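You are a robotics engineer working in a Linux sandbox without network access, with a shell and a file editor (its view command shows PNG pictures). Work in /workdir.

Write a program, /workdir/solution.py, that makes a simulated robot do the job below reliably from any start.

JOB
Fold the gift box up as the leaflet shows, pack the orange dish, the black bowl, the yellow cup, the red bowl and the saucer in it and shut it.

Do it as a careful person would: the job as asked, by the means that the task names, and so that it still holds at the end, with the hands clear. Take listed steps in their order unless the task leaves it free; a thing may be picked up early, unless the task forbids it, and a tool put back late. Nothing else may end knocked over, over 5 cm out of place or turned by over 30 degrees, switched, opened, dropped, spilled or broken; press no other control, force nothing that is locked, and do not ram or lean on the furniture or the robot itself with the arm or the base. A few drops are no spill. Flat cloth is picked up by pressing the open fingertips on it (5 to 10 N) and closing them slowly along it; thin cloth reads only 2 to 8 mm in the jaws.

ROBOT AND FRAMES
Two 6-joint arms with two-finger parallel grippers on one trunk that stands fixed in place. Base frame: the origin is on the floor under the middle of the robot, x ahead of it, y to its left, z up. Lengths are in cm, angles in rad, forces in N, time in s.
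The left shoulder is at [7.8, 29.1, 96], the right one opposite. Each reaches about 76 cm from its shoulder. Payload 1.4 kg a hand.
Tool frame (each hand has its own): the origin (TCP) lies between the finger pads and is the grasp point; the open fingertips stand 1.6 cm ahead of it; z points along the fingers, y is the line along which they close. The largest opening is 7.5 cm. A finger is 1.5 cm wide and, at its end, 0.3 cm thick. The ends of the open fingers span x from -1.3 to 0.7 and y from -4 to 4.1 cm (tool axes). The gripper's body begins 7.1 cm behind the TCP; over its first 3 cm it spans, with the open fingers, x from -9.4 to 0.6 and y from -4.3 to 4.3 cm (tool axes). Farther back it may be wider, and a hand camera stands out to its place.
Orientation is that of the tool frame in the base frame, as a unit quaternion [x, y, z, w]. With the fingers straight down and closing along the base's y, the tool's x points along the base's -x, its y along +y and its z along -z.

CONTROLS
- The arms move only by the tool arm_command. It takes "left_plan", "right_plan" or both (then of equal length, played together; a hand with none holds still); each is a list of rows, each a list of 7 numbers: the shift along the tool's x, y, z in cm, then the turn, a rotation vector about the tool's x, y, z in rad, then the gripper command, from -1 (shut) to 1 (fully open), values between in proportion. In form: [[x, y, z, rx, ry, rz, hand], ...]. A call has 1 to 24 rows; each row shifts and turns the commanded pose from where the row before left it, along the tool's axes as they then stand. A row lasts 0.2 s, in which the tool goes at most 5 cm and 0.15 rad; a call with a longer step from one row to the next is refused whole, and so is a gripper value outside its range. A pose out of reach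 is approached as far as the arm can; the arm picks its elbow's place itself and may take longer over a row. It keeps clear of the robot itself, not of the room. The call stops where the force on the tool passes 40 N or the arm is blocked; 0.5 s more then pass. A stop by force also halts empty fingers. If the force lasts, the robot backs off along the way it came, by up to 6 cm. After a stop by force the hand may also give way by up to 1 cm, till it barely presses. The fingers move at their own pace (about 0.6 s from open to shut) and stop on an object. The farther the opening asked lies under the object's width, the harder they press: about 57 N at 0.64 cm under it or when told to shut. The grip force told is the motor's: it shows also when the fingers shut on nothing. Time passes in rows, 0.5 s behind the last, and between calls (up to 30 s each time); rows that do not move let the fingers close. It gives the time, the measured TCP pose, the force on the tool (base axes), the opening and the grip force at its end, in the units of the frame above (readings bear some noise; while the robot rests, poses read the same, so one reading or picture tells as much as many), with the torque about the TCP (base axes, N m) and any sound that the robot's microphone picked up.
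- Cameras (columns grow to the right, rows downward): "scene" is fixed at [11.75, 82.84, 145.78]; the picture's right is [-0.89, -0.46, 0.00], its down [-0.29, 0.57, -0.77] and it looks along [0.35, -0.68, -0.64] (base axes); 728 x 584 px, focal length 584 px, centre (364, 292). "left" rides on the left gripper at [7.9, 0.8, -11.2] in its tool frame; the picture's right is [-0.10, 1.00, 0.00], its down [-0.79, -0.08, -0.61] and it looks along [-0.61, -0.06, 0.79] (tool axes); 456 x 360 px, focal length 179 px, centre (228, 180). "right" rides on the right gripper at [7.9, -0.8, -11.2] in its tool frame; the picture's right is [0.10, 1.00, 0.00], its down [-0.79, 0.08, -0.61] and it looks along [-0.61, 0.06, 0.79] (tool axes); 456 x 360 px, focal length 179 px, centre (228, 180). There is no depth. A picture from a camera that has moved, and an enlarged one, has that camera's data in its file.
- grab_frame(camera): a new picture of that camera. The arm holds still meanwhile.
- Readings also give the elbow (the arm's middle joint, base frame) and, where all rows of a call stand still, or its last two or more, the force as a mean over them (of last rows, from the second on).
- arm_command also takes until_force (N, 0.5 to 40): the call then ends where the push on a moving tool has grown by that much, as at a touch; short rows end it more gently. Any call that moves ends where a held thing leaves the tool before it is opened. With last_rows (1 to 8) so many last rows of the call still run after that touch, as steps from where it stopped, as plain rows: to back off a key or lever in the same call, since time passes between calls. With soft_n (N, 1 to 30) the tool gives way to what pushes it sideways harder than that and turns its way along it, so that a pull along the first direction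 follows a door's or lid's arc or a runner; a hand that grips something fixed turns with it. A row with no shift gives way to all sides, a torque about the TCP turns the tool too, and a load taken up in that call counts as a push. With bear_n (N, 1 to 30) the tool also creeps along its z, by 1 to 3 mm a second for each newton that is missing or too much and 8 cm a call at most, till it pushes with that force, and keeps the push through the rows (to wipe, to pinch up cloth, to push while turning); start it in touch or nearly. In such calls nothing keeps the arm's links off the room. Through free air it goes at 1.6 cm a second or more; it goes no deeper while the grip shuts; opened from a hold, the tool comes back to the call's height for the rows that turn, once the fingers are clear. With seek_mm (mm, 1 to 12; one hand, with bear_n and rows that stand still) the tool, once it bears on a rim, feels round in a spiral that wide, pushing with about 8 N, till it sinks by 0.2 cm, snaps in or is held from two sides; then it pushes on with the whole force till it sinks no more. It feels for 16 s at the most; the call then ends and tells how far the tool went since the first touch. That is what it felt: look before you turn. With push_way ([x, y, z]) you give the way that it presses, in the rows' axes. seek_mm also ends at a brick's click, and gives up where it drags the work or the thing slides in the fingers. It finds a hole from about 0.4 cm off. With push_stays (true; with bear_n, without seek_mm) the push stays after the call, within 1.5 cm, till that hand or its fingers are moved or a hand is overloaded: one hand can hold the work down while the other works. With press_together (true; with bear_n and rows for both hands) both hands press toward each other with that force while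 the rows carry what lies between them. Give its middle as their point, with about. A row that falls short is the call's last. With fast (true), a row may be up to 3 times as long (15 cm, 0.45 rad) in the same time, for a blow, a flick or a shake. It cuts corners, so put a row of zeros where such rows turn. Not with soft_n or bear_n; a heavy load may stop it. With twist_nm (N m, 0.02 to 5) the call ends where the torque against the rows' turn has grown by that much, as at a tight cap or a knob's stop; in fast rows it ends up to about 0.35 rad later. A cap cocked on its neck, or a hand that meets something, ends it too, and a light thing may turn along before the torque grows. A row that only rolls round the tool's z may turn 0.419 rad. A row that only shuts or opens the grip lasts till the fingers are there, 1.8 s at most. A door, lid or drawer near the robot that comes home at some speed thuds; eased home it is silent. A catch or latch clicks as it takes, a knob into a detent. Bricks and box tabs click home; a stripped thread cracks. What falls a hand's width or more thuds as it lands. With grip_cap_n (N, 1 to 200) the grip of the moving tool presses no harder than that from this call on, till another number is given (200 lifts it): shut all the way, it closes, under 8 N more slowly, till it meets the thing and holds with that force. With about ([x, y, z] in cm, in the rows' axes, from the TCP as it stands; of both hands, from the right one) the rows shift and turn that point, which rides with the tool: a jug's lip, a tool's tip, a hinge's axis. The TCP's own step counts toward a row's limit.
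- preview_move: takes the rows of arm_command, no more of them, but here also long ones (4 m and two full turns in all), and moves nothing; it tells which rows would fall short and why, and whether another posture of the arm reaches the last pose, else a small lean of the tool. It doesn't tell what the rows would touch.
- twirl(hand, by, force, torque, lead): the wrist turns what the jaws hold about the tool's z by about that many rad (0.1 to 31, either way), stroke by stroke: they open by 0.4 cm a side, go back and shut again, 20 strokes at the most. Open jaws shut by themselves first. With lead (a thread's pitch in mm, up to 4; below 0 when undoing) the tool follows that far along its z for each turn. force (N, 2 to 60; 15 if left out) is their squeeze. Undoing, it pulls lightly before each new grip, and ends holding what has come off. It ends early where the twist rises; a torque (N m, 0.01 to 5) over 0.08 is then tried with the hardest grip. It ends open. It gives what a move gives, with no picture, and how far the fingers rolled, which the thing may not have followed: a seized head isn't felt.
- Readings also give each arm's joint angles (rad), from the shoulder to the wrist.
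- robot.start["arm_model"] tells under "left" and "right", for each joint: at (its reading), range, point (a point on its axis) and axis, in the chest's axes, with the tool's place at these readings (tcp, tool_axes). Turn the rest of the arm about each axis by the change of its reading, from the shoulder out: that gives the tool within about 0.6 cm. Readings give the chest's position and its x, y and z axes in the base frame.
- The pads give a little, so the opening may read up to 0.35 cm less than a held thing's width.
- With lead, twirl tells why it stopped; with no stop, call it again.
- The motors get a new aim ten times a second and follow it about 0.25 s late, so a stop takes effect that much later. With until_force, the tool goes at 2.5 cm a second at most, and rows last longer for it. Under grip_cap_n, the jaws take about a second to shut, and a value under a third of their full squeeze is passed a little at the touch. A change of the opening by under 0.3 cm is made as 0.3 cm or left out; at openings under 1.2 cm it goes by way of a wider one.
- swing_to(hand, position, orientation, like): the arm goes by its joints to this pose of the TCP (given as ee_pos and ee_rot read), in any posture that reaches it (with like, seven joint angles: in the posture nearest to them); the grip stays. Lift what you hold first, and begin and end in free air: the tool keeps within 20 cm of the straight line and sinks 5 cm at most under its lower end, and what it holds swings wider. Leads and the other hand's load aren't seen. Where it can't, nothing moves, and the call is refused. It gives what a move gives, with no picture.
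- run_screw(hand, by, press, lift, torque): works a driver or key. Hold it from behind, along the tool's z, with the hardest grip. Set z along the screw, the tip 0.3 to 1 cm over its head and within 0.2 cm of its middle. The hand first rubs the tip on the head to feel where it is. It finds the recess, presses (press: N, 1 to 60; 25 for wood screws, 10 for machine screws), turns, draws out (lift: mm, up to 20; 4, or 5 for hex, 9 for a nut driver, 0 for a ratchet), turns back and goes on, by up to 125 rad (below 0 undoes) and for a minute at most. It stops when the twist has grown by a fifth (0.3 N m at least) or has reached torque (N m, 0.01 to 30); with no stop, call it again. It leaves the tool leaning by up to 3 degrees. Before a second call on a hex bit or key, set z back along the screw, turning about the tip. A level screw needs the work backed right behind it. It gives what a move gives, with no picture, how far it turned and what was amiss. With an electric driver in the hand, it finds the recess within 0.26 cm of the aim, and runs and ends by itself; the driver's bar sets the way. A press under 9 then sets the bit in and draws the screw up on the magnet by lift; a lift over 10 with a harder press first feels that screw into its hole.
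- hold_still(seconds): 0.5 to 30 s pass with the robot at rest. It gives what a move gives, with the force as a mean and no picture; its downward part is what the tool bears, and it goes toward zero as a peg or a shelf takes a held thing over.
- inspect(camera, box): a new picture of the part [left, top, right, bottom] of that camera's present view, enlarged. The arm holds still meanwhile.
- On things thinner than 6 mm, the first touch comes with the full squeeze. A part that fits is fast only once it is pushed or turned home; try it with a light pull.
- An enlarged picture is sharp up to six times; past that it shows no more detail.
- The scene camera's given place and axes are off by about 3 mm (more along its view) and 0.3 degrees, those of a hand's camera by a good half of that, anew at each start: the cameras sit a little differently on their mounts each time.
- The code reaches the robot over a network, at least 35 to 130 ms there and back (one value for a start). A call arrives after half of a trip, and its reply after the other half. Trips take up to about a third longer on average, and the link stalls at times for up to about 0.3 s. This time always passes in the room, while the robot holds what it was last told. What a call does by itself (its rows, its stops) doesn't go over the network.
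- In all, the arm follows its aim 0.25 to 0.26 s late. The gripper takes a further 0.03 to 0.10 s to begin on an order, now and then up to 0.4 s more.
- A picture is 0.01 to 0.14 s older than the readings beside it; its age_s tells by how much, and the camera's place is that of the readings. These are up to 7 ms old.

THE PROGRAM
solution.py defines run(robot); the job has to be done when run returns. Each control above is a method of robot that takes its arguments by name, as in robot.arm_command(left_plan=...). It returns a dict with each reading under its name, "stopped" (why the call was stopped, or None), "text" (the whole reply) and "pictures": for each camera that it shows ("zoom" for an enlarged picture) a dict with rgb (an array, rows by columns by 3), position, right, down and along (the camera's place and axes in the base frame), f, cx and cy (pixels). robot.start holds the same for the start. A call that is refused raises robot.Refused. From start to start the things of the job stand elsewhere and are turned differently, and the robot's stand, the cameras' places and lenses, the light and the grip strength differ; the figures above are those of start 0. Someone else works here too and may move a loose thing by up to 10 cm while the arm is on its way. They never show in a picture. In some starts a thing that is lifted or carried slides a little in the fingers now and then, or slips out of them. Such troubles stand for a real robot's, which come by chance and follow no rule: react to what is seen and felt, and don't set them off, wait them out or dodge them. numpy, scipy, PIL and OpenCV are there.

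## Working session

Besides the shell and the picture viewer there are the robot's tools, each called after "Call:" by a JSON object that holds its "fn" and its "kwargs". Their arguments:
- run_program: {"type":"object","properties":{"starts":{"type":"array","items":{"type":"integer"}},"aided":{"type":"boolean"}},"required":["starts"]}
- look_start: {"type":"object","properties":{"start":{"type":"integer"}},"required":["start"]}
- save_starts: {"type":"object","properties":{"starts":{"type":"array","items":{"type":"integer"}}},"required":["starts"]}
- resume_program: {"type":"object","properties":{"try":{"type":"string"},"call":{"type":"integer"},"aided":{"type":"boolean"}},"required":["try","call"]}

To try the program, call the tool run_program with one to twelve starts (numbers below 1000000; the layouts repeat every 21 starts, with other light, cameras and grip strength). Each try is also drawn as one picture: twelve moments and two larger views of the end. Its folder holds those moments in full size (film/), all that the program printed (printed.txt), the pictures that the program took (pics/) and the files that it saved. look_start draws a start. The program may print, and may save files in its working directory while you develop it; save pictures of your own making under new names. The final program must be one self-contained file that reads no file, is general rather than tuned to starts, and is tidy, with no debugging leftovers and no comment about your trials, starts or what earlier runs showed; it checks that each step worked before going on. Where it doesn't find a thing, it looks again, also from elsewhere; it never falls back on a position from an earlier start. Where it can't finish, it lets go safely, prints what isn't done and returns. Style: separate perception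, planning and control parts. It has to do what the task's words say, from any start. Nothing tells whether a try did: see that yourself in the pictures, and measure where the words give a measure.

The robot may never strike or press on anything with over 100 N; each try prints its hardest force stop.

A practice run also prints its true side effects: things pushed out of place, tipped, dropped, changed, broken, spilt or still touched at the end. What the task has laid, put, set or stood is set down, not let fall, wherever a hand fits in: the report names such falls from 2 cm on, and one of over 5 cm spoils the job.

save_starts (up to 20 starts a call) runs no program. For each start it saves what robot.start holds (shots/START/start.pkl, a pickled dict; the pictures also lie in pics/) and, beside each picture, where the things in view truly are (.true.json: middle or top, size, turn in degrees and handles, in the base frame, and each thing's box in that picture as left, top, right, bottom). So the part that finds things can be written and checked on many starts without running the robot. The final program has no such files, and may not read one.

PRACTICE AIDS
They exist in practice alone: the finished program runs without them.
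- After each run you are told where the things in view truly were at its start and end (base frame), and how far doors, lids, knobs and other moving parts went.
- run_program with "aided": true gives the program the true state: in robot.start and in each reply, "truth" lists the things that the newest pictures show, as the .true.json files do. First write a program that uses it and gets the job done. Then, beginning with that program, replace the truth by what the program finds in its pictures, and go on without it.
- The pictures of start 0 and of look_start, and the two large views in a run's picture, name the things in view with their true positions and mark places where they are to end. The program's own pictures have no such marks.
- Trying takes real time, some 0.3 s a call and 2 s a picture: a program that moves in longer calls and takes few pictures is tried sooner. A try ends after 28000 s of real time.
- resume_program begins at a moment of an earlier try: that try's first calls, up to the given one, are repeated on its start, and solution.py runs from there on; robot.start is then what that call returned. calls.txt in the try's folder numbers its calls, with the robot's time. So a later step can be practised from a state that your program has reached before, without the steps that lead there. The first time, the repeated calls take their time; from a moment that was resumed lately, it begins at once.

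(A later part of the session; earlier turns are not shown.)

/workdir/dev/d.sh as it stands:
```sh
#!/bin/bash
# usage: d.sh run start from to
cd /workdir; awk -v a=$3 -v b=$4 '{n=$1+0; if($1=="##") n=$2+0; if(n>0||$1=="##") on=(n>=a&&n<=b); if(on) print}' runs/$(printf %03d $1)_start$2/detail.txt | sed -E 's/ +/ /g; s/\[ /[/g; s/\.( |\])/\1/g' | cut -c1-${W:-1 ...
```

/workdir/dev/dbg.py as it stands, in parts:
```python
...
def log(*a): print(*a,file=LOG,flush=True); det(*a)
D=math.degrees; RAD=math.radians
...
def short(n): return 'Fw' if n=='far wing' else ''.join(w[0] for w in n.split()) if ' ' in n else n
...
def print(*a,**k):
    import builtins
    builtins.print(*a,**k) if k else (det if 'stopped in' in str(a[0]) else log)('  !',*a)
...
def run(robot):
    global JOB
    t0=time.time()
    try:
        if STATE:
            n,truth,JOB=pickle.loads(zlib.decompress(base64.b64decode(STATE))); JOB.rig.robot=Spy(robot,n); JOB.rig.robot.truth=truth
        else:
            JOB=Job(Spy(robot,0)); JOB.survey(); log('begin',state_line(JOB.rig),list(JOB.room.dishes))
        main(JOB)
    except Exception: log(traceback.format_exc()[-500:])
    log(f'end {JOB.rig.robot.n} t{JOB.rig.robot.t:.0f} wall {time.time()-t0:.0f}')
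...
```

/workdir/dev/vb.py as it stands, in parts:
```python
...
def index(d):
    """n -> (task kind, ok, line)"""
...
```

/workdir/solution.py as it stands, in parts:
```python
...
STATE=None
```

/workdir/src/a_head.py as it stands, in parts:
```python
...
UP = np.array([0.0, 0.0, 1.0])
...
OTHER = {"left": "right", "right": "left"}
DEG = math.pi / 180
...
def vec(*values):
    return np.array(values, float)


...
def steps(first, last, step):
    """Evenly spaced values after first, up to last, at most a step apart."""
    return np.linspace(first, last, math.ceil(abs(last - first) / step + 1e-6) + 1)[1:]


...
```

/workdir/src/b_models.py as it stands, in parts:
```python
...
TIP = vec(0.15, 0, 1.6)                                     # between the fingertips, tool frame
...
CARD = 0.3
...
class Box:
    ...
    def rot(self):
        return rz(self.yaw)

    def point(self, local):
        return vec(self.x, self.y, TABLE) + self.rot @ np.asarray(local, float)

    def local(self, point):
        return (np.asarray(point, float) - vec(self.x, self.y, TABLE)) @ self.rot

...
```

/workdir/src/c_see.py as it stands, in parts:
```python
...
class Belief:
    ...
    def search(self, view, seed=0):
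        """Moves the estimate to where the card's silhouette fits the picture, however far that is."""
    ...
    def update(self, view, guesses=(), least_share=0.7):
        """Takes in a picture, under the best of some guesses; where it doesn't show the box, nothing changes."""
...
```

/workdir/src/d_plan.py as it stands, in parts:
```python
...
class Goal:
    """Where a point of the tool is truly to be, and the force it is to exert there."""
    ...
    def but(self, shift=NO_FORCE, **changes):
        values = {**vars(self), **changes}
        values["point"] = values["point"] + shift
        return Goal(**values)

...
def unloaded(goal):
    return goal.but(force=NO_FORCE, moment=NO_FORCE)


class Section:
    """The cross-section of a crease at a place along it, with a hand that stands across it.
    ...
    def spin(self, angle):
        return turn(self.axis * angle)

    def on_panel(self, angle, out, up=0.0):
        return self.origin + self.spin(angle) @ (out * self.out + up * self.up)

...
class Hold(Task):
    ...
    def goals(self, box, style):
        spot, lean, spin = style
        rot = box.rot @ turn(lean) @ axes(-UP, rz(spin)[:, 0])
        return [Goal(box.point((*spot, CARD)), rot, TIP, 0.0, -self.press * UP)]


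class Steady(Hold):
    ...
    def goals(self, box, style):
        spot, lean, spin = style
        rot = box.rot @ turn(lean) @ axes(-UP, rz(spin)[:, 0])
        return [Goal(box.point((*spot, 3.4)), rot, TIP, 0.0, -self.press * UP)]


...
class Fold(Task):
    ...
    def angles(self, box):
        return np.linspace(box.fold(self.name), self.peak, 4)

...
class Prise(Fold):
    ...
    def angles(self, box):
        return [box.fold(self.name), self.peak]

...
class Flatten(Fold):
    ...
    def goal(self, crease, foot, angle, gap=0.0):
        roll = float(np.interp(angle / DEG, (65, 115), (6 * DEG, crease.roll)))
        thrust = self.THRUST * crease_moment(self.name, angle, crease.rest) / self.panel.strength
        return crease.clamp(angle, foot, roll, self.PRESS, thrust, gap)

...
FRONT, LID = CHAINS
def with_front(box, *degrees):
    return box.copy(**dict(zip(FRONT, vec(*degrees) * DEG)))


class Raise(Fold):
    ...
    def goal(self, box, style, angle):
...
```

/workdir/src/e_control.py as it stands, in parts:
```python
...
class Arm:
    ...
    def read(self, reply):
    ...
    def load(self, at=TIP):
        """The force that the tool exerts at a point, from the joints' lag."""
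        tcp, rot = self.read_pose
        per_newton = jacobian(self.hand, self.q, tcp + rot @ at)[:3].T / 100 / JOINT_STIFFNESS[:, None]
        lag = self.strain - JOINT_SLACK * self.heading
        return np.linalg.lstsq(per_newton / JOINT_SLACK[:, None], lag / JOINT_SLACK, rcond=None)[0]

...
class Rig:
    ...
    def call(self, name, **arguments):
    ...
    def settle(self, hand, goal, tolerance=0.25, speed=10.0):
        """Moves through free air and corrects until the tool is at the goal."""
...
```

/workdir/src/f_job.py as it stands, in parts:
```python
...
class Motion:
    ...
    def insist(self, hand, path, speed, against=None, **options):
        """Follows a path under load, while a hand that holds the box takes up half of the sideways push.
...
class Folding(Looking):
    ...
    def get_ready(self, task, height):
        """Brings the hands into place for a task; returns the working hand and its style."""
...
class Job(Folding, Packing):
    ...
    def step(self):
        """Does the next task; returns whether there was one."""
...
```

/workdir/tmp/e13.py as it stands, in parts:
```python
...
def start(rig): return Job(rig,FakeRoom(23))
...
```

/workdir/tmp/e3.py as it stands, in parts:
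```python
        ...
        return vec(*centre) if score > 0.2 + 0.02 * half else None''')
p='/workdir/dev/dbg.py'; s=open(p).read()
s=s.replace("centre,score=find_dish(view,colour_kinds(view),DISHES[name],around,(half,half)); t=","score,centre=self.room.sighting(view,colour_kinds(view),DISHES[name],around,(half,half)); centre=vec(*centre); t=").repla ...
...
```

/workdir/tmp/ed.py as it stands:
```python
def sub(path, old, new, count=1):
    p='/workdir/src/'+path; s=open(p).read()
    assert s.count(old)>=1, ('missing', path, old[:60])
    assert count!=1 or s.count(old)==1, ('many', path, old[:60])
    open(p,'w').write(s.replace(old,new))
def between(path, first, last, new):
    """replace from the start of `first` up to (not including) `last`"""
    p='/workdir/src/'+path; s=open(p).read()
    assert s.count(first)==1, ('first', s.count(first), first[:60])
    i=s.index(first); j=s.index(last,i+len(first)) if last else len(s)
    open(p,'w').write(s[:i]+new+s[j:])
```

```bash
cd /workdir; ls runs | tail -60 | tr '\n' ' '; cat > tmp/tk2.py <<'E'
import re,glob,sys,pickle,zlib,os
def tname(n): return 'gift box '+n.replace('near','left').replace('far','right')
for r in sys.argv[1:]:
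  for d in sorted(glob.glob(f'runs/{r}_*')):
    if not os.path.exists(d+'/detail.txt'): continue
    k=0
    vs=sorted(glob.glob(d+'/v*.pkl'))
    for t in open(d+'/detail.txt').read().split('## ')[1:]:
        h=t.split('\n')[0].split()
        if h[1]!='Tuck': continue
        k+=1
        if k>2: continue
        res=re.findall(r'\n\d+ Tuck .*?fw \S*?/(\d+) wt \S*?/(\d+) iw \S*?/(\d+)',t)
        T={}
        for v in [v for v in vs if int(h[0])-60<int(v[-8:-4])<int(h[0])+7]:
            T.update(pickle.loads(zlib.decompress(open(v,'rb').read()))[3])
        g=lambda n:T.get(tname(n),{}).get('now',-1)
        L=[l for l in t.split('\n') if re.match(r'\s+\d+ '+h[3][0]+' at',l)]
        o=[]
        for l in L[:9]:
            m=re.search(r'at \[(.*?)\] goal \[(.*?)\] drot \[(.*?)\] F \[(.*?)\] o (\S+) (\S+)',l); f=lambda s:[float(x) for x in s.split()]
            a,gg,dr,F=map(f,m.groups()[:4]); o.append(f"{a[1]:.1f},{a[2]:.1f}({F[2]:.0f})")
        print(r,d.split('start')[1],h[0],h[3],' '.join(f"{g(n):.0f}" for n in('near side','far side','near front ear','far front ear','front wall','wall top','inner wall')),'->','/'.join(res[0]) if res else None,' '.join(o[:7]))
E
python3 tmp/tk2.py 076 077 078 079 080
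```

```text
070_start1 070_start10 070_start7 071_start1 071_start10 071_start11 071_start5 072_start5 073_start10 074_start10 075_start1 075_start10 075_start11 075_start2 075_start4 076_start0 076_start12 076_start14 076_start18 076_start3 076_start5 076_start6 076_start8 077_start0 077_start1 077_start10 077_start11 077_start12 077_start2 077_start3 077_start4 077_start5 077_start6 077_start7 077_start9 078_start1 078_start10 078_start11 078_start13 078_start18 078_start2 078_start3 078_start4 078_start5 078_start6 078_start7 078_start9 079_start7 080_start19 080_start20 080_start24 080_start26 080_start27 080_start28 080_start29 080_start31 080_start32 080_start35 080_start38 080_start39 076 0 313 r(1.5,1.0,0.0) 84 80 84 84 46 59 9 -> 90/78/101 -7.6,2.8(-9) -7.4,2.8(-8) -6.4,1.3(-3) -6.5,0.1(-1) -7.9,0.6(2) -7.9,9.1(1)
076 12 289 r(0.0,1.0,0.0) 84 83 85 84 44 59 10 -> 90/70/108 -7.5,2.5(-10) -7.4,2.5(-9) -6.4,1.2(-4) -6.4,0.8(-5) -7.7,1.1(-2) -8.1,8.9(-1)
076 12 405 r(1.5,1.0,0.0) 85 85 85 86 51 52 63 -> 52/53/62 -8.0,5.2(-18) -8.0,5.2(-18) -7.0,5.1(-22) -7.0,5.1(-26) -8.0,5.2(-23) -7.9,8.0(1)
076 14 357 r(0.0,1.0,0.0) 84 82 85 85 46 51 19 -> 90/76/103 -7.1,2.4(-7) -7.1,2.4(-7) -6.0,1.3(-2) -6.0,1.2(-4) -7.4,1.3(-1) -7.6,8.7(3)
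076 18 370 r(0.0,1.0,0.0) 83 86 85 83 12 1 60 -> 13/4/86 -8.3,0.5(0) -8.4,0.5(-1) -6.9,0.5(-1) -6.7,0.6(-2) -7.7,0.9(0) -8.1,8.7(-0)
076 3 321 r(0.0,1.0,0.0) 85 83 84 84 52 35 11 -> 52/36/69 -7.6,3.3(-10) -7.7,3.3(-9) -6.1,0.5(-2) -6.2,0.4(-3) -7.6,0.7(-2) -7.6,8.8(-1)
076 3 337 r(-1.5,1.0,0.0) 85 83 85 84 52 36 69 -> 52/35/71 -7.8,1.1(-2) -7.8,1.1(-2) -6.3,0.4(1) -6.4,0.3(1) -7.7,0.7(3) -7.4,8.4(4)
076 5 320 r(0.0,1.0,0.0) 84 84 85 84 36 2 60 -> 52/33/72 -7.8,1.8(0) -7.9,1.8(0) -6.5,-0.1(3) -6.6,-0.1(4) -6.8,0.5(6) -6.0,8.4(7)
076 5 363 r(-1.5,1.0,0.0) 85 84 84 84 49 33 70 -> 52/32/71 -6.4,5.5(-14) -6.9,5.4(-14) -4.5,1.9(-7) -4.0,1.0(-4) -5.6,0.6(1) -8.1,8.2(-1)
076 6 417 r(0.0,1.0,0.0) 81 81 85 84 21 2 70 -> 13/1/83 -8.2,0.2(3) -8.1,0.2(3) -7.0,0.1(6) -7.1,0.0(1) -7.7,0.6(7) -7.9,8.7(6)
076 6 622 r(1.5,1.0,0.3) 65 80 36 84 13 0 76 -> 12/1/83 -5.1,-0.2(1) -5.6,-0.2(1) -5.6,-0.2(-3) -5.7,-0.2(-2) -6.9,-0.1(5) -7.1,5.9(8)
076 8 258 r(0.0,1.0,0.0) 83 81 84 85 46 55 15 -> 90/78/101 -7.3,2.2(-10) -7.2,2.2(-7) -6.4,1.1(-4) -6.4,1.1(-5) -7.8,1.3(-3) -7.9,8.5(1)
078 1 396 r(0.0,1.0,0.0) 84 80 85 84 36 54 10 -> 90/77/102 -7.1,2.2(-7) -7.1,2.1(-7) -6.0,0.7(0) -6.1,0.7(-2) -7.6,0.9(3) -7.6,0.9(3) -7.8,0.9(2)
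078 10 261 r(0.0,1.0,0.0) 83 80 82 78 34 57 8 -> 90/81/98 -7.4,2.1(-7) -7.2,2.1(-7) -6.2,0.7(-1) -6.2,0.7(-1) -7.7,0.9(3) -7.7,0.9(3) -7.7,0.9(3)
078 11 339 r(1.5,1.0,0.0) 82 82 80 85 24 56 14 -> 59/63/17 -7.2,5.4(-17) -7.6,5.5(-19) -6.8,5.4(-21) -6.8,5.4(-24) -8.0,5.4(-19) -8.2,5.4(-19) -8.6,8.2(2)
078 11 357 r(0.0,1.0,0.2) 82 82 85 85 49 57 16 -> None 
078 13 316 r(-1.5,1.0,0.0) 85 81 85 79 30 58 11 -> 90/70/108 -7.7,1.9(-5) -7.8,1.9(-5) -7.1,0.4(-1) -6.5,0.6(-3) -7.8,1.1(-1) -7.7,1.1(0) -7.8,1.1(0)
078 18 393 r(0.0,1.0,0.0) 67 68 86 85 28 58 11 -> 64/68/18 -6.8,5.6(-18) -6.9,5.6(-17) -7.0,5.6(-19) -7.0,5.6(-23) -7.0,5.6(-20) -7.0,5.6(-19) -8.1,7.4(1)
078 18 411 r(-1.5,1.0,0.0) 67 84 86 86 48 58 15 -> 90/70/108 -7.7,3.5(-8) -7.6,3.5(-10) -6.4,0.7(-1) -6.4,0.7(-0) -7.8,0.8(0) -7.8,0.8(1) -7.9,8.4(0)
078 2 373 r(0.0,1.0,0.0) 82 79 84 85 30 54 12 -> 62/62/19 -7.5,5.3(-17) -7.8,5.3(-16) -7.1,5.1(-15) -7.2,5.1(-20) -8.4,5.2(-17) -8.6,5.2(-17) -8.1,8.0(2)
078 2 398 r(-1.5,1.0,0.0) 82 81 85 85 60 43 12 -> None 
078 3 348 r(0.0,1.0,0.0) 83 83 85 84 25 58 13 -> 90/79/100 -7.2,2.4(-3) -7.2,2.4(-5) -6.1,0.6(-1) -6.3,0.6(-2) -7.7,1.1(-0) -7.6,1.1(-0) -7.8,9.1(-2)
078 3 393 r(1.5,1.0,0.0) 89 89 90 90 90 80 99 -> 90/80/99 
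078 4 287 r(0.0,1.0,0.0) 85 82 85 85 32 55 10 -> 90/80/99 -7.3,2.6(-8) -7.3,2.6(-8) -6.2,1.3(-2) -6.3,1.2(-4) -7.7,1.0(-0) -7.6,1.0(-0) -7.7,0.9(-1)
078 5 283 r(0.0,1.0,0.0) 83 84 84 85 34 59 9 -> 90/81/98 -7.6,1.8(4) -7.7,1.8(4) -6.4,0.1(9) -6.5,0.2(8) -7.6,1.0(9) -7.6,1.0(9) -7.5,8.9(11)
078 7 362 r(0.0,1.0,0.0) 82 85 84 84 33 55 9 -> 42/64/18 -7.5,5.3(-11) -7.2,5.3(-11) -6.8,5.3(-10) -6.8,5.3(-20) -7.3,5.3(-10) -7.3,5.3(-13) -8.1,7.9(7)
078 7 379 r(-1.5,1.0,0.0) 82 85 85 84 34 55 16 -> 90/70/109 -7.2,3.2(-5) -7.3,3.1(-5) -6.2,1.5(1) -6.3,1.3(-1) -7.3,1.8(-1) -7.2,1.7(0) -7.5,9.4(-1)
078 9 348 r(0.0,1.0,0.0) 83 82 85 84 29 56 12 -> 90/78/101 -7.6,2.8(-7) -7.5,2.8(-7) -6.6,1.3(-4) -6.6,1.3(-5) -7.9,1.1(0) -7.9,1.1(0) -7.6,8.7(2)
080 19 360 r(0.0,1.0,0.0) 82 82 87 85 34 58 9 -> 90/81/98 -5.4,5.8(-4) -5.0,5.1(-9) -5.0,5.0(-10) -5.0,5.0(-12) -5.4,4.7(-20) -5.3,4.7(-20) -5.4,4.6(-20)
080 20 354 r(0.0,1.0,0.0) 82 82 85 86 31 55 12 -> 90/81/98 -5.4,5.9(-5) -5.3,5.8(-5) -5.2,5.1(-10) -5.1,5.1(-12) -5.1,5.1(-13) -5.5,4.8(-23) -5.5,4.8(-23)
080 24 331 r(0.0,1.0,0.0) 84 85 87 84 30 61 9 -> 90/84/95 -5.8,5.7(-6) -5.4,5.1(-9) -5.4,5.1(-11) -5.4,5.1(-13) -5.6,5.0(-26) -5.6,5.0(-25) -5.6,5.0(-25)
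080 26 357 r(0.0,1.0,0.0) 82 82 86 86 34 57 10 -> 90/80/99 -5.7,5.6(-3) -5.3,4.9(-7) -5.3,4.9(-8) -5.3,4.9(-10) -5.5,4.7(-19) -5.6,4.7(-21) -5.6,4.7(-21)
080 27 332 r(0.0,1.0,0.0) 85 84 87 84 29 57 11 -> 90/81/98 -5.7,5.7(-4) -5.5,3.8(-6) -5.8,3.1(-6) -6.6,2.4(-5) -7.3,2.4(-7) -7.2,2.4(-7) -6.2,0.2(-2)
080 28 370 r(0.0,1.0,0.2) 84 84 87 85 26 57 12 -> 88/53/67 -6.1,5.7(-4) -5.5,5.1(-7) -5.3,5.0(-8) -5.3,4.9(-9) -5.6,4.8(-17) -5.6,4.7(-19) -5.7,4.7(-19)
080 28 392 r(1.5,1.0,0.2) 84 84 87 86 52 58 38 -> 90/81/98 -6.4,5.4(-1) -5.9,4.8(-5) -5.7,3.9(-7) -6.3,1.1(-3) -6.4,1.1(4) -6.5,3.2(-0) -7.5,2.9(-5)
080 29 321 r(0.0,1.0,0.0) 85 83 86 86 28 54 14 -> 90/97/62 -5.8,5.6(-4) -5.5,5.0(-8) -5.5,4.9(-9) -5.5,4.9(-9) -5.8,4.6(-18) -5.8,4.6(-20) -5.8,4.5(-20)
080 29 353 r(-1.5,1.0,0.0) 86 84 87 86 52 56 33 -> 90/82/97 -6.5,5.6(-3) -6.0,4.4(-5) -6.2,2.8(-6) -6.1,2.8(-3) -6.1,2.8(-2) -6.8,2.6(-2) -7.8,2.7(-4)
080 31 292 r(0.0,1.0,0.0) 85 84 87 86 34 60 7 -> 90/84/95 -5.9,5.6(-5) -5.5,4.9(-7) -5.5,4.9(-9) -5.4,4.7(-9) -5.9,4.3(-18) -5.8,0.6(-5) -5.8,1.9(1)
080 32 317 r(1.5,1.0,0.2) 83 83 85 86 26 60 9 -> 90/82/97 -6.1,6.0(-3) -5.6,5.6(-2) -5.6,5.2(-9) -5.6,5.2(-10) -5.6,5.2(-11) -5.9,4.8(-22) -5.9,4.8(-21)
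080 35 369 r(0.0,1.0,0.0) 82 78 85 84 33 56 12 -> 52/24/78 -5.9,6.0(-5) -5.7,5.9(-6) -5.5,5.7(-7) -5.5,5.2(-16) -5.5,5.2(-17) -5.5,5.2(-19) -5.8,5.0(-28)
080 35 410 r(-1.5,1.0,0.0) -1 -1 85 84 52 24 78 -> 89/47/112 -6.9,5.7(-1) -6.3,5.4(-8) -6.2,5.4(-10) -6.2,5.4(-12) -6.1,5.2(-25)
080 38 320 r(0.0,1.0,0.0) 85 83 87 84 33 59 8 -> 90/83/96 -5.6,5.7(-3) -5.2,5.0(-8) -5.2,5.0(-9) -5.2,4.8(-11) -6.0,0.7(-4) -6.0,2.3(1) -5.9,3.0(2)
080 39 312 r(0.0,1.0,0.0) 86 86 87 86 29 57 12 -> 50/31/11 -8.3,5.4(-6) -7.8,2.4(0) -6.6,4.2(1) -7.0,3.2(1) -8.1,2.6(4) -9.2,2.6(0) -8.2,3.0(-1)
080 39 351 r(-1.5,1.0,0.0) 86 86 87 86 50 31 11 -> 90/81/98 -4.9,5.2(-2) -5.2,4.8(-3) -5.7,3.6(-5) -6.5,2.8(-7) -7.2,2.7(-9) -7.3,2.7(-10) -6.3,1.7(-3)
```

```bash
cd /workdir; grep -n "^CREASE\|^CARD\|^TIP\|^TABLE" src/*.py; cat > dev/mk2.sh <<'E'
#!/bin/bash
# usage: mk2.sh body.py run:start:call ...
cd /workdir
cat src/[a-y]_*.py dev/dbg.py > solution.py
body=$1; shift
echo "STATE=[" >> solution.py
for a in "$@"; do IFS=: read r s c <<< "$a"; echo "'$(base64 -w0 runs/$(printf %03d $r)_start$s/s$c.pkl)'," >> solution.py; done
echo "]" >> solution.py
cat $body >> solution.py
python3 -m py_compile solution.py; ls -la solution.py
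E
chmod +x dev/mk2.sh
cd tmp; cat > e1.py <<'E'
from ed import *
import os
s=open('/workdir/dev/dbg.py').read()
s=s.replace("""            n,truth,JOB=pickle.loads(zlib.decompress(base64.b64decode(STATE))); JOB""","""            n,truth,JOB=min((pickle.loads(zlib.decompress(base64.b64decode(x))) for x in ([STATE] if isinstance(STATE,str) else STATE)),key=lambda m:sum(np.abs(a.read_pose[0]-robot.start[h+'_ee_pos']).sum() for h,a in m[2].arms.items())); JOB""")
open('/workdir/dev/dbg.py','w').write(s)
E
python3 e1.py; cd ..; ls runs/080_start35/s36*.pkl runs/080_start28/s37*.pkl; python3 dev/c.py 080 32; python3 dev/c.py 080 29;  dev/d.sh 80 39 312 330
```

```text
src/a_head.py:18:TABLE = 74.0
src/b_models.py:16:TIP = vec(0.15, 0, 1.6)                                     # between the fingertips, tool frame
src/b_models.py:179:CARD = 0.3
src/b_models.py:180:TABLE_FRICTION = 0.4
src/b_models.py:181:CREASE_STRENGTH = 1.2           # N cm for each cm of a crease that yields
src/b_models.py:182:CREASE_YIELD = 13 * DEG         # a crease keeps nothing of a fold up to this angle
src/b_models.py:183:CREASE_KEEPS = 0.655            # and about this share of what goes beyond it
src/b_models.py:328:CARD_PANEL, CARD_POINT = card_samples()
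src/c_see.py:44:CARD_CHROMA = vec(0.27, -0.38)      # log(R / G) and log(B / G) of brown card in white light
runs/080_start28/s370.pkl
runs/080_start35/s369.pkl
32: Pns13 D Bns63 Piw14 D Pfs18 Bfs64 Ffs84 Ffs85 Fns85 nfe85 D ffe86 nbe77 Parr D fbe79(b88) @243Ra:50,4,18 @257Br:54,12,14 D @291Br:26,60,9 [click, click] @317Tu:90,82,97 @353Se:89,91,88 D Pnw11 Pnw20 Bnw63 Fnw100 PFw14 BFw64 FFw98 D Pflap15 Bflap65 Fflap76 @510Li:~1,14 @527Li:~5,20 @543Pu:~4,30 D @569Li:~10,~28 [the orange dish isn't where it was] Paco D Paco Drab Pacb Pacy Pacr Dras Pacs @736Sh:~13,~27 @765Sh:~8,~33 @791Sh:~5,~35 D @828Sh:16(b43),77(b28) [the box isn't as planned] @877Sh:~33,~54 @887Sh:~32,77(b61) D @922Sh:17,77 @959Sh:15,68 [the box isn't as planned] @989Sh:~15,57 D @1008Sh:17,78 @1051Sh:15,63 D @1093Sh:18,77 @1121Sh:14,61 D @1171Sh:18,78 @1200Sh:18,78 |sol.Failed: no attempt to shut the lid has worked |end 1200 t2996 wall 4720

29: Pns19 Bns63 D Piw12 Pfs19 Bfs46 Bfs64 Ffs83 Fns83 Ffs83 Fns85 nfe87 Pary D ffe86 nbe71 nbe81 Pars D fbe84 @283Ra:44,7,21 @296Br:28,54,14 [STOP338 F] @321Tu:90(b28),97(b53),62(b13) [click, click] @353Tu:90,82,97 @382Se:89,90,89 D Pnw18 Bnw64 Fnw99 PFw12 D PFw22 BFw64 FFw95 D Pflap19 Bflap64 Fflap77 @541Li:~7,6 @557Li:~13,6 @572Pu:~32,7 Paco Pacb Pacy Pacr Pacs @685Sh:~88,93 |end 715 t1674 wall 2833

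 312 look hand sh0.92/146/1 44,-0,-9(e0.5) fw 29/29 wt 55±6/57 iw 12±8/12
## 312 Tuck iw r(0.0,1.0,0.0) ((0, 17), array([0., 0., 0]), np.float64(3.141592653589793))
 314 look hand sh0.91/168/2 44,-0,-9(e0.5) fw 28/29 wt 55±6/57 iw 12±8/12
 316 l at [-0.1 17.1 0.3] goal [0 17 0.3] drot [0 -0 0] F [0 0 -13] o 0.0 41.3 5.4 0.04 W19
 318 look hand sh0.91/180/1 44,-0,-9(e0.5) fw 28/29 wt 58±4/57 iw 14/12
 321 r at [-0.2 -8.3 5.4] goal [0 -5.8 5.4] drot [-4 1 -1] F [0 8 -6] o 3.98 2.6 3.2 0.07 W16
 321 l at [-0.1 16.9 0.3] goal [-0 17 0.3] drot [0 0 -0] F [0 -1 -16] o 0.0 41.3 5.0 0.04 W17
 322 r at [-1 -7.8 2.4] goal [0 -5.5 4.2] drot [-6 2 -0] F [1 4 0] o 3.61 1.4 2.3 0.07 W8
 322 l at [-0 17.3 0.3] goal [-0 17 0.3] drot [1 -0 -1] F [0 -2 -14] o 0.0 41.8 3.7 0.03 W13
 323 r at [-1 -6.6 4.2] goal [0 -5.5 6.1] drot [-4 2 0] F [1 2 1] o 3.63 1.8 2.4 0.07 W4
 323 l at [-0 17.3 0.3] goal [-0 17 0.3] drot [1 -0 -0] F [0 -2 -14] o 0.0 41.9 5.0 0.04 W18
 324 r at [-1 -7 3.2] goal [-0 -5.9 5.2] drot [-3 2 -0] F [1 2 1] o 3.06 1.3 1.2 0.03 W8
 324 l at [-0 17.3 0.3] goal [-0 17 0.3] drot [1 -0 -0] F [0 -2 -14] o 0.0 42.4 5.0 0.04 W17
 325 r at [-0.9 -8.1 2.6] goal [-0 -6.6 4.7] drot [-4 1 -0] F [1 2 4] o 2.22 1.4 1.4 0.03 W8
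 325 l at [-0 17.3 0.3] goal [-0 17 0.3] drot [1 -0 -1] F [0 -1 -16] o 0.0 41.6 5.0 0.04 W17
 326 r at [-0.7 -9.2 2.6] goal [0 -7.8 4.5] drot [-4 1 -0] F [0 1 0] o 1.08 6.9 1.0 0.05 W6
 326 l at [-0 17.3 0.2] goal [-0 17 0.3] drot [1 -0 -0] F [0 -0 -14] o 0.0 41.7 3.7 0.01 W13
 327 r at [-0.5 -8.2 3 ] goal [0 -7.8 4.2] drot [-1 1 -0] F [0 -0 -1] o 0.35 14.3 0.8 0.03 W1
 327 l at [-0 17.3 0.3] goal [-0 17 0.3] drot [1 -0 -0] F [0 -0 -14] o 0.0 41.8 5.1 0.04 W16
 328 r at [-0.6 -8.9 1.8] goal [-0 -6.4 1 ] drot [-6 0 1] F [0 3 -5] o 2.44 4.0 3.2 0.07 W11
 328 l at [0 17.3 0.3] goal [-0 17 0.3] drot [1 -0 -0] F [0 -0 -14] o 0.0 41.8 5.1 0.04 W17
 329 r at [-0.6 -8.9 1.7] goal [-0 -6.4 -0.2] drot [-6 0 1] F [0 4 -8] o 2.49 7.0 4.2 0.08 W14
 329 l at [0 17.3 0.3] goal [-0 17 0.3] drot [1 -0 -0] F [0 -0 -14] o 0.0 42.2 5.1 0.04 W17
 330 STOP row 4 (right hand): the held thing left the tool; t
312 Tuck iw r(0.0,1.0,0.0) 97s 44,2,-9(e0.3) fw 49/50 wt 29±10/31 iw 17±3/11 
```

```bash
cd /workdir; grep -h "^## .* Tuck" runs/080_*/detail.txt | awk '{print $6,$7}' | sort | uniq -c; cat > tmp/pk.py <<'E'
WATCH=FRONT+['near side','far side','near front ear','far front ear'] if isinstance(FRONT,list) else list(FRONT)+['near side','far side','near front ear','far front ear']
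def pk(job,tag,hand,names=None):
    f={}; names=names or WATCH
    for c in(hand,OTHER[hand],'scene'):
        if not all(tname(n) in f for n in names): job.rig.call('grab_frame',camera=c); f.update(job.rig.robot.fresh)
    a=job.arms[hand]; b=job.box; p=b.local(a.point(a.goal.at)); g=b.local(a.goal.point); F=b.rot.T@a.load(a.goal.at); t=f.get('gift box',{})
    c=b.local(vec(*t['centre'])) if t else vec(0,0,0)
    log(f"   {job.rig.robot.n} {tag}",' '.join(f"{short(n)}{f[tname(n)]['now']:.0f}" for n in names if tname(n) in f),f"tilt{t.get('tilt')} c{c[0]:.1f},{c[1]:.1f},{c[2]:.1f} y{p[1]:.1f}/{g[1]:.1f} z{p[2]:.1f}/{g[2]:.1f} o{a.opening:.2f} S{a.squeeze:.0f} F{F[1]:.0f},{F[2]:.0f}")
    return f
E
cat tmp/pk.py > tmp/x13.py; cat >> tmp/x13.py <<'E'
def tuck(self, task):
    hand, style = self.get_ready(task, 5)
    holder, box = self.arms[OTHER[hand]].goal, self.box
    self.rig.settle(hand, unloaded(task.goals(box, style)[0]), 0.4, 8)
    pk(self,'ready',hand)
    first = task.angles(box)[0]
    for begin,end in itertools.pairwise([first]+[m*DEG for m in (125,145,160,170,178,185,195,205)]):
        path = [task.goal(box, style, angle) for angle in (begin, *steps(begin, end, 4 * DEG))]
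        self.insist(hand, path, 5, holder, dwell=1, grip_cap_n=200)
        pk(self,f'{D(end):.0f}',hand)
    1/0
Job.SKILLS[Tuck]=tuck
def main(job): job.step()
E
dev/mk2.sh tmp/x13.py 80:35:369 80:28:370 80:39:312
```

```text
     29 ((0, 17),
-rw-r--r-- 1 agent agent 621445 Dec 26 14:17 solution.py
```

Call:
{"fn": "resume_program", "kwargs": {"try": "080_start35", "call": 369, "aided": true}}

```text
start 35: the program ran to its end; ended at 898 s after 43 calls; force stops 1, the hardest at 40 N; side effects: market front is still touched; market inner is still touched; market lid is still touched; picture: runs/081_start35/film.png
truly, at the start (base frame, cm): gift box middle [48.1, -16.6, 74.1], turned -16.0 degrees; orange dish middle [37.0, -42.9, 74.9], turned 39.0 degrees; gift box inside top [48.1, -16.4, 74.3], turned -16.0 degrees; black bowl middle [43.7, -51.9, 75.0], turned 136.0 degrees; yellow cup middle [45.1, -41.3, 75.1], turned -38.0 degrees; red bowl middle [59.2, 31.5, 75.0], turned -141.0 degrees; saucer middle [36.8, 18.1, 74.8], turned -75.0 degrees; gift box left front ear middle [34.7, -24.5, 74.1], turned to -0.0 degrees (shut 90.0, open 0.0); gift box inner wall middle [43.5, -32.9, 74.1], turned to -0.0 degrees (shut 90.0, open 0.0); gift box wall top middle [44.3, -30.2, 74.1], turned to -0.0 degrees (shut 90.0, open 0.0); gift box front wall middle [45.1, -27.4, 74.1], turned to -0.0 degrees (shut 90.0, open 0.0); gift box left back ear middle [40.7, -2.9, 74.1], turned to 0.0 degrees (shut 90.0, open 0.0); gift box left side middle [37.7, -13.7, 74.1], turned to -0.0 degrees (shut 90.0, open 0.0); gift box left lid wing middle [44.7, 7.5, 74.1], turned to 0.0 degrees (shut 90.0, open 0.0); gift box right front ear middle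 [55.4, -30.3, 74.1], turned to -0.0 degrees (shut 90.0, open 0.0); gift box back wall middle [51.1, -5.7, 74.1], turned to -0.0 degrees (shut 90.0, open 0.0)
truly, at the end (base frame, cm): gift box middle [37.3, -0.5, 74.1], turned 1.0 degrees; gift box inside top [37.3, -0.3, 74.3], turned 1.0 degrees; black bowl middle [43.7, -51.9, 75.0], turned 136.0 degrees; yellow cup middle [45.1, -41.3, 75.1], turned -38.0 degrees; red bowl middle [59.2, 31.5, 75.0], turned -141.0 degrees; saucer middle [44.8, 46.0, 74.8], turned 165.0 degrees; gift box wall top middle [37.4, -8.7, 79.4], turned to 68.8 degrees (shut 90.0, open 0.0); gift box inner wall middle [37.4, -5.9, 79.3], turned to 24.9 degrees (shut 90.0, open 0.0); gift box front wall middle [37.4, -9.1, 76.7], turned to 91.1 degrees (shut 90.0, open 0.0); gift box lid middle [37.1, 21.5, 74.1], turned to 0.1 degrees (shut 90.0, open 0.0); gift box back wall middle [37.2, 10.8, 74.1], turned to -0.1 degrees (shut 90.0, open 0.0); gift box left front ear middle [31.8, -7.6, 76.8], turned to 114.2 degrees (shut 90.0, open 0.0); gift box right front ear middle [43.3, -6.9, 76.8], turned to 128.4 degrees (shut 90.0, open 0.0); gift box right back ear middle [42.6, 8.1, 76.8], turned to 85.2 degrees (shut 90.0, open 0.0); gift box left back ear middle [31.8, 8.0, 76.8], turned to 85.3 degrees (shut 90.0, open 0.0); gift box right lid wing middle [46.8, 21.9, 74.2], turned to 0.4 degrees (shut 90.0, open 0.0)
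truly, parts that move: gift box left front ear turns from 90 (shut) to 0 (open) degrees: -0 at the start, -9.7 to 147 on the way, 114.2 at the end; gift box inner wall turns from 90 (shut) to 0 (open) degrees: -0 at the start, -0 to 51.5 on the way, 24.9 at the end; gift box wall top turns from 90 (shut) to 0 (open) degrees: -0 at the start, -1.4 to 95.7 on the way, 68.8 at the end; gift box front wall turns from 90 (shut) to 0 (open) degrees: -0 at the start, -0.4 to 91.1 on the way, 91.1 at the end; gift box left back ear turns from 90 (shut) to 0 (open) degrees: 0 at the start, -9.7 to 147.7 on the way, 85.3 at the end; gift box left side turns from 90 (shut) to 0 (open) degrees: -0 at the start, -0 to 139.3 on the way, 82.3 at the end; gift box left lid wing turns from 90 (shut) to 0 (open) degrees: 0 at the start, 0 to 0.4 on the way, 0.3 at the end; gift box right front ear turns from 90 (shut) to 0 (open) degrees: -0 at the start, -7.4 to 144.7 on the way, 128.4 at the end
```

```bash
cd /workdir; cat runs/081*/log.txt
```

```text
   380 ready fw33 wt56 iw12 nfe85 ffe84 tilt0 c-0.1,-0.2,0.2 y-14.1/-14.2 z6.6/6.5 o5.58 S0 F-0,0
   384 125 fw46 wt59 iw17 nfe85 ffe84 tilt0 c-0.1,-0.2,0.1 y-10.6/-10.7 z7.1/7.0 o5.58 S0 F1,0
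   388 145 fw56 wt68 iw20 nfe85 ffe84 tilt0 c-0.1,-0.2,0.1 y-8.5/-8.7 z6.9/7.0 o5.58 S0 F1,-1
   392 160 fw63 wt73 iw22 nfe85 ffe89 tilt0 c-0.1,-0.2,0.1 y-7.1/-7.3 z6.6/6.6 o5.58 S0 F2,-1
   396 170 fw68 wt72 iw22 nfe86 ffe97 tilt0 c-0.1,-0.2,0.1 y-6.4/-6.6 z6.5/6.2 o5.58 S0 F3,-3
   400 178 fw73 wt72 iw24 nfe93 ffe104 tilt0 c-0.1,-0.2,0.1 y-5.9/-6.1 z6.2/5.8 o4.76 S0 F3,-4
   404 185 fw79 wt70 iw25 nfe100 ffe112 tilt0 c-0.1,-0.2,0.1 y-5.8/-5.8 z5.9/5.4 o4.13 S2 F4,-6
   408 195 fw88 wt69 iw25 nfe109 ffe123 tilt0 c-0.1,-0.2,0.1 y-5.6/-5.4 z5.5/4.8 o3.71 S3 F5,-8
   412 205 fw91 wt69 iw25 nfe114 ffe128 tilt0 c-0.1,-0.2,0.1 y-5.4/-5.5 z5.3/4.3 o3.71 S4 F5,-9
369 Tuck iw r(0.0,1.0,0.0) 30s 37,-0,0(e0.2) fw 33/91 wt 56±4/69 iw 15/25 nfe 87/114 ffe 89/128  
", line 3500, in main
    def main(job): job.step()
                   ~~~~~~~~^^
  File "solution.py", line 3301, in step
    self.carry_out(task)
    ~~~~~~~~~~~~~~^^^^^^
  File "solution.py", line 3441, in carry_out
    try: _carry_out(self,task)
         ~~~~~~~~~~^^^^^^^^^^^
  File "solution.py", line 3275, in carry_out
    self.SKILLS[type(task)](self, task)
    ~~~~~~~~~~~~~~~~~~~~~~~^^^^^^^^^^^^
  File "solution.py", line 3498, in tuck
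    1/0
    ~^~
ZeroDivisionError: division by zero

end 412 t898 wall 48
```

```bash
cd /workdir; cat tmp/pk.py > tmp/x14.py; cat >> tmp/x14.py <<'E'
def rows(box):
    front,top,inner=[box.angles[n]/DEG for n in FRONT]
    return np.array([(front,top,inner,-35,2.5,1,0,0),(55,top+10,inner+7,-48,1.5,2,0.7,0),(60,top+12,inner+8,-48,0,3,1,0.5),
      (75,top+5,inner+3,-46,0,5,1,1),(91,top,inner,-42,0,7,1.5,1),(91,top+22,inner+14,-28,0,6,4,0.7),(90,92,55,-18,0,3,6,0.3),(90,85,95,0,0,0,7,0)],float)
def g2(box,style,s):
    R=rows(box); fr,top,inn,roll,slack,inward,down,share=[np.interp(s,range(len(R)),c) for c in R.T]
    shape=with_front(box,fr,top,inn); wall=Section(box,'front wall',*style); inner=Section(shape,'inner wall',*style)
    tip=inner.on_panel(inn*DEG,2.9,-CARD/2)+wall.corner*UP
    rot=wall.spin(roll*DEG)@wall.upright; n=-wall.spin(fr*DEG)@wall.up
    w=((wall.origin-tip)@n+CARD/2)/((rot@wall.outer)@n)+slack
    return Goal(tip+share*w*rot@wall.outer,rot,TIP+(share-.5)*wall.outer*w,min(w,7.5),-inward*wall.out-down*UP)
def tuck(self, task):
    hand, style = self.get_ready(task, 5)
    holder, box = self.arms[OTHER[hand]].goal, self.box
    first=unloaded(g2(box,style,0)).but(box.rot@vec(0,-1.5,0))
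    self.rig.settle(hand, first.but(3*UP), 0.4, 8)
    self.rig.settle(hand, first, 0.4, 8)
    for begin,end in itertools.pairwise((0,1,2,2.5,3,3.5,4,4.5,5,5.5,6,7)):
        path = [g2(box, style, s) for s in (begin, *steps(begin, end, 0.15))]
        self.insist(hand, path, 5, holder, dwell=1, grip_cap_n=200)
        pk(self,f'{end}',hand)
    raise SystemError
Job.SKILLS[Tuck]=tuck
def main(job):
    try: job.step()
    except SystemError: pass
E
sed -i "s/for c in(hand,OTHER\[hand\],'scene'):/for c in(hand,'scene',OTHER[hand]):/; s/if not all(tname(n) in f for n in names):/if not all(tname(n) in f for n in names if 'side' not in n):/" tmp/pk.py tmp/x14.py
dev/mk2.sh tmp/x14.py 80:35:369 80:28:370 80:39:312
```

```text
-rw-r--r-- 1 agent agent 622385 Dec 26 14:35 solution.py
```

Call:
{"fn": "resume_program", "kwargs": {"try": "080_start35", "call": 369, "aided": true}}

```text
start 35: the program ran to its end; ended at 905 s after 31 calls; force stops 0; side effects: market roll is still touched; market inner is still touched; market lid is still touched; picture: runs/082_start35/film.png
truly, at the start (base frame, cm): gift box middle [48.1, -16.6, 74.1], turned -16.0 degrees; orange dish middle [37.0, -42.9, 74.9], turned 39.0 degrees; gift box inside top [48.1, -16.4, 74.3], turned -16.0 degrees; black bowl middle [43.7, -51.9, 75.0], turned 136.0 degrees; yellow cup middle [45.1, -41.3, 75.1], turned -38.0 degrees; red bowl middle [59.2, 31.5, 75.0], turned -141.0 degrees; saucer middle [36.8, 18.1, 74.8], turned -75.0 degrees; gift box left front ear middle [34.7, -24.5, 74.1], turned to -0.0 degrees (shut 90.0, open 0.0); gift box inner wall middle [43.5, -32.9, 74.1], turned to -0.0 degrees (shut 90.0, open 0.0); gift box wall top middle [44.3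, -30.2, 74.1], turned to -0.0 degrees (shut 90.0, open 0.0); gift box front wall middle [45.1, -27.4, 74.1], turned to -0.0 degrees (shut 90.0, open 0.0); gift box left back ear middle [40.7, -2.9, 74.1], turned to 0.0 degrees (shut 90.0, open 0.0); gift box left side middle [37.7, -13.7, 74.1], turned to -0.0 degrees (shut 90.0, open 0.0); gift box left lid wing middle [44.7, 7.5, 74.1], turned to 0.0 degrees (shut 90.0, open 0.0); gift box right front ear middle [55.4, -30.3, 74.1], turned to -0.0 degrees (shut 90.0, open 0.0); gift box back wall middle [51.1, -5.7, 74.1], turned to -0.0 degrees (shut 90.0, open 0.0)
truly, at the end (base frame, cm): gift box middle [37.4, -0.4, 74.1], turned 1.0 degrees; orange dish middle [37.0, -42.9, 74.9], turned 39.0 degrees; gift box inside top [37.3, -0.3, 74.3], turned 1.0 degrees; black bowl middle [43.7, -51.9, 75.0], turned 136.0 degrees; yellow cup middle [45.1, -41.3, 75.1], turned -38.0 degrees; red bowl middle [59.2, 31.5, 75.0], turned -141.0 degrees; saucer middle [44.8, 46.0, 74.8], turned 165.0 degrees; gift box wall top middle [37.4, -8.7, 79.4], turned to 71.8 degrees (shut 90.0, open 0.0); gift box inner wall middle [37.4, -5.8, 79.3], turned to 19.3 degrees (shut 90.0, open 0.0); gift box front wall middle [37.4, -9.0, 76.7], turned to 91.2 degrees (shut 90.0, open 0.0); gift box lid middle [37.1, 21.5, 74.1], turned to 0.1 degrees (shut 90.0, open 0.0); gift box back wall middle [37.2, 10.8, 74.1], turned to -0.0 degrees (shut 90.0, open 0.0); gift box right front ear middle [43.0, -7.7, 76.9], turned to 110.0 degrees (shut 90.0, open 0.0); gift box left front ear middle [31.9, -7.8, 76.9], turned to 110.8 degrees (shut 90.0, open 0.0); gift box right back ear middle [42.7, 8.2, 76.9], turned to 85.1 degrees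 (shut 90.0, open 0.0); gift box left back ear middle [31.8, 8.1, 76.9], turned to 85.2 degrees (shut 90.0, open 0.0)
truly, parts that move: gift box left front ear turns from 90 (shut) to 0 (open) degrees: -0 at the start, -0 to 111.9 on the way, 110.8 at the end; gift box inner wall turns from 90 (shut) to 0 (open) degrees: -0 at the start, -0 to 42.3 on the way, 19.3 at the end; gift box wall top turns from 90 (shut) to 0 (open) degrees: -0 at the start, -0 to 71.8 on the way, 71.8 at the end; gift box front wall turns from 90 (shut) to 0 (open) degrees: -0 at the start, -0 to 92.8 on the way, 91.2 at the end; gift box left back ear turns from 90 (shut) to 0 (open) degrees: 0 at the start, 0 to 85.3 on the way, 85.2 at the end; gift box left side turns from 90 (shut) to 0 (open) degrees: -0 at the start, -0 to -0 on the way, -0 at the end; gift box left lid wing turns from 90 (shut) to 0 (open) degrees: 0 at the start, 0 to 0.3 on the way, 0.3 at the end; gift box right front ear turns from 90 (shut) to 0 (open) degrees: -0 at the start, -0 to 110 on the way, 110 at the end
```

```bash
cd /workdir; cat runs/082*/log.txt
```

```text
   380 1 fw53 wt66 iw20 nfe85 ffe84 tilt0 c-0.1,-0.2,0.1 y-8.9/-9.0 z7.1/6.8 o5.26 S0 F2,-1
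   382 2 fw60 wt66 iw22 nfe85 ffe84 tilt0 c-0.1,-0.2,0.2 y-9.7/-9.6 z5.4/5.2 o3.86 S1 F3,-2
   384 2.5 fw70 wt58 iw19 nfe86 ffe84 tilt0 c-0.1,-0.2,0.2 y-9.6/-9.7 z5.0/4.7 o3.86 S1 F4,-2
   386 3 fw79 wt54 iw18 nfe87 ffe88 tilt0 c-0.1,-0.2,0.2 y-9.6/-9.8 z4.3/4.0 o4.21 S1 F5,-2
   388 3.5 fw90 wt50 iw17 nfe95 ffe102 tilt0 c-0.1,-0.2,0.1 y-8.9/-9.3 z4.3/3.8 o4.21 S1 F6,-3
   390 4 fw92 wt48 iw17 nfe105 ffe105 tilt0 c-0.1,-0.2,0.1 y-8.7/-8.8 z3.8/3.6 o4.52 S1 F7,-3
   392 4.5 fw93 wt54 iw22 nfe112 ffe109 tilt0 c-0.1,-0.2,0.1 y-8.1/-8.2 z4.0/3.4 o4.52 S1 F8,-7
   394 5 fw93 wt51 iw33 nfe111 ffe109 tilt0 c-0.1,-0.2,0.1 y-7.6/-7.7 z4.4/3.3 o4.25 S2 F9,-11
   396 5.5 fw92 wt48 iw42 nfe111 ffe109 tilt0 c-0.1,-0.2,0.1 y-7.1/-7.2 z4.7/3.0 o3.74 S13 F8,-14
   398 6 fw92 wt51 iw42 nfe111 ffe109 tilt0 c-0.1,-0.2,0.1 y-6.9/-7.0 z5.1/2.6 o3.00 S19 F7,-18
   400 7 fw91 wt72 iw19 nfe111 ffe110 tilt0 c-0.0,-0.1,0.1 y-7.3/-7.8 z5.5/2.4 o1.09 S4 F1,-20
369 Tuck iw r(0.0,1.0,0.0) 37s 37,-0,0(e0.1) fw 33/91 wt 56±4/72 iw 15/19 nfe 87/111 ffe 89/110  
end 400 t905 wall 57
```

```bash
cd /workdir; python3 - <<'E'
s=open('tmp/x14.py').read()
a=s.index("      (75,top+5"); b=s.index("def g2")
s=s[:a]+"""      (74,top+5,inner+3,-46,0,4,1,1),(75,top+18,inner+18,-28,0.2,2,5,0.3),(78,62,60,-18,0.2,1,8,0),(88,75,72,-8,0,1,8,0),(90,85,95,0,0,0,7,0)],float)
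"""+s[b:]
s=s.replace("(0,1,2,2.5,3,3.5,4,4.5,5,5.5,6,7)","(0,2,3,3.5,4,4.5,5,5.5,6,7)")
open('tmp/x15.py','w').write(s)
E
dev/mk2.sh tmp/x15.py 80:35:369 80:28:370 80:39:312
```

```text
-rw-r--r-- 1 agent agent 622374 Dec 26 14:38 solution.py
```

Call:
{"fn": "resume_program", "kwargs": {"try": "080_start35", "call": 369, "aided": true}}

```text
start 35: the program ran to its end; ended at 905 s after 28 calls; force stops 0; side effects: market front is still touched; market inner is still touched; market lid is still touched; picture: runs/083_start35/film.png
truly, at the start (base frame, cm): gift box middle [48.1, -16.6, 74.1], turned -16.0 degrees; orange dish middle [37.0, -42.9, 74.9], turned 39.0 degrees; gift box inside top [48.1, -16.4, 74.3], turned -16.0 degrees; black bowl middle [43.7, -51.9, 75.0], turned 136.0 degrees; yellow cup middle [45.1, -41.3, 75.1], turned -38.0 degrees; red bowl middle [59.2, 31.5, 75.0], turned -141.0 degrees; saucer middle [36.8, 18.1, 74.8], turned -75.0 degrees; gift box left front ear middle [34.7, -24.5, 74.1], turned to -0.0 degrees (shut 90.0, open 0.0); gift box inner wall middle [43.5, -32.9, 74.1], turned to -0.0 degrees (shut 90.0, open 0.0); gift box wall top middle [44.3, -30.2, 74.1], turned to -0.0 degrees (shut 90.0, open 0.0); gift box front wall middle [45.1, -27.4, 74.1], turned to -0.0 degrees (shut 90.0, open 0.0); gift box left back ear middle [40.7, -2.9, 74.1], turned to 0.0 degrees (shut 90.0, open 0.0); gift box left side middle [37.7, -13.7, 74.1], turned to -0.0 degrees (shut 90.0, open 0.0); gift box left lid wing middle [44.7, 7.5, 74.1], turned to 0.0 degrees (shut 90.0, open 0.0); gift box right front ear middle [55.4, -30.3, 74.1], turned to -0.0 degrees (shut 90.0, open 0.0); gift box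 back wall middle [51.1, -5.7, 74.1], turned to -0.0 degrees (shut 90.0, open 0.0)
truly, at the end (base frame, cm): gift box middle [36.2, -0.1, 74.3], turned 1.0 degrees; orange dish middle [37.0, -42.9, 74.9], turned 39.0 degrees; gift box inside top [36.2, 0.0, 74.5], turned 1.0 degrees; black bowl middle [43.7, -51.9, 75.0], turned 136.0 degrees; yellow cup middle [45.1, -41.3, 75.1], turned -38.0 degrees; red bowl middle [59.2, 31.5, 75.0], turned -141.0 degrees; saucer middle [44.8, 46.0, 74.8], turned 165.0 degrees; gift box inner wall middle [36.3, -7.3, 77.2], turned to 66.4 degrees (shut 90.0, open 0.0); gift box front wall middle [36.3, -8.8, 77.1], turned to 88.8 degrees (shut 90.0, open 0.0); gift box wall top middle [36.3, -8.5, 79.6], turned to 94.2 degrees (shut 90.0, open 0.0); gift box left front ear middle [31.1, -8.5, 77.0], turned to 89.5 degrees (shut 90.0, open 0.0); gift box lid middle [36.0, 21.8, 74.1], turned to 0.0 degrees (shut 90.0, open 0.0); gift box right front ear middle [41.5, -8.4, 77.0], turned to 89.5 degrees (shut 90.0, open 0.0); gift box back wall middle [36.1, 11.1, 74.1], turned to 1.1 degrees (shut 90.0, open 0.0); gift box right back ear middle [41.4, 8.5, 76.7], turned to 85.2 degrees (shut 90.0, open 0.0); gift box right lid wing middle [45.6, 22.2, 74.2], turned to 0.4 degrees (shut 90.0, open 0.0)
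truly, parts that move: gift box left front ear turns from 90 (shut) to 0 (open) degrees: -0 at the start, -0 to 93.3 on the way, 89.5 at the end; gift box inner wall turns from 90 (shut) to 0 (open) degrees: -0 at the start, -0 to 66.4 on the way, 66.4 at the end; gift box wall top turns from 90 (shut) to 0 (open) degrees: -0 at the start, -0 to 96.9 on the way, 94.2 at the end; gift box front wall turns from 90 (shut) to 0 (open) degrees: -0 at the start, -0 to 88.8 on the way, 88.8 at the end; gift box left back ear turns from 90 (shut) to 0 (open) degrees: 0 at the start, 0 to 85.3 on the way, 85.2 at the end; gift box left side turns from 90 (shut) to 0 (open) degrees: -0 at the start, -0 to -0 on the way, -0 at the end; gift box left lid wing turns from 90 (shut) to 0 (open) degrees: 0 at the start, 0 to 0.3 on the way, 0.3 at the end; gift box right front ear turns from 90 (shut) to 0 (open) degrees: -0 at the start, -0 to 101.8 on the way, 89.5 at the end
```

```bash
cd /workdir; cat runs/083*/log.txt
```

```text
   380 2 fw62 wt64 iw21 nfe85 ffe84 tilt0 c-0.1,-0.2,0.2 y-9.5/-9.6 z5.5/5.2 o3.78 S1 F3,-2
   382 3 fw74 wt56 iw18 nfe86 ffe85 tilt0 c-0.1,-0.2,0.2 y-9.9/-9.9 z4.2/4.0 o4.10 S1 F4,-2
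   384 3.5 fw78 wt58 iw21 nfe87 ffe91 tilt0 c-0.1,-0.2,0.1 y-8.5/-8.8 z5.1/4.7 o4.10 S0 F3,-4
   386 4 fw82 wt58 iw28 nfe89 ffe97 tilt0 c-0.1,-0.2,0.1 y-7.1/-7.5 z5.6/4.9 o3.86 S3 F1,-6
   388 4.5 fw85 wt58 iw31 nfe93 ffe102 tilt0 c-0.1,-0.2,0.1 y-6.3/-6.9 z5.6/4.9 o3.82 S2 F1,-8
   390 5 fw82 wt76 iw34 nfe89 ffe100 tilt0 c-0.1,-0.2,0.1 y-6.2/-6.4 z4.9/4.7 o3.59 S2 F0,-8
   392 5.5 fw84 wt79 iw47 nfe89 ffe91 tilt0 c-0.1,-0.2,0.1 y-6.2/-6.3 z4.1/3.9 o3.04 S3 F1,-8
   395 6 fw89 wt97 iw54 nfe90 ffe90 tilt0 c-1.2,0.1,0.1 y-5.8/-6.4 z2.5/3.2 o2.46 S1 F-3,10
   397 7 fw89 wt94 iw66 nfe90 ffe90 tilt1 c-1.2,0.2,0.3 y-6.8/-7.8 z2.4/2.4 o1.91 S50 F-4,8
369 Tuck iw r(0.0,1.0,0.0) 36s 37,-0,0(e1.2) fw 33/89 wt 56±4/94 iw 15/66  
end 397 t905 wall 50
```

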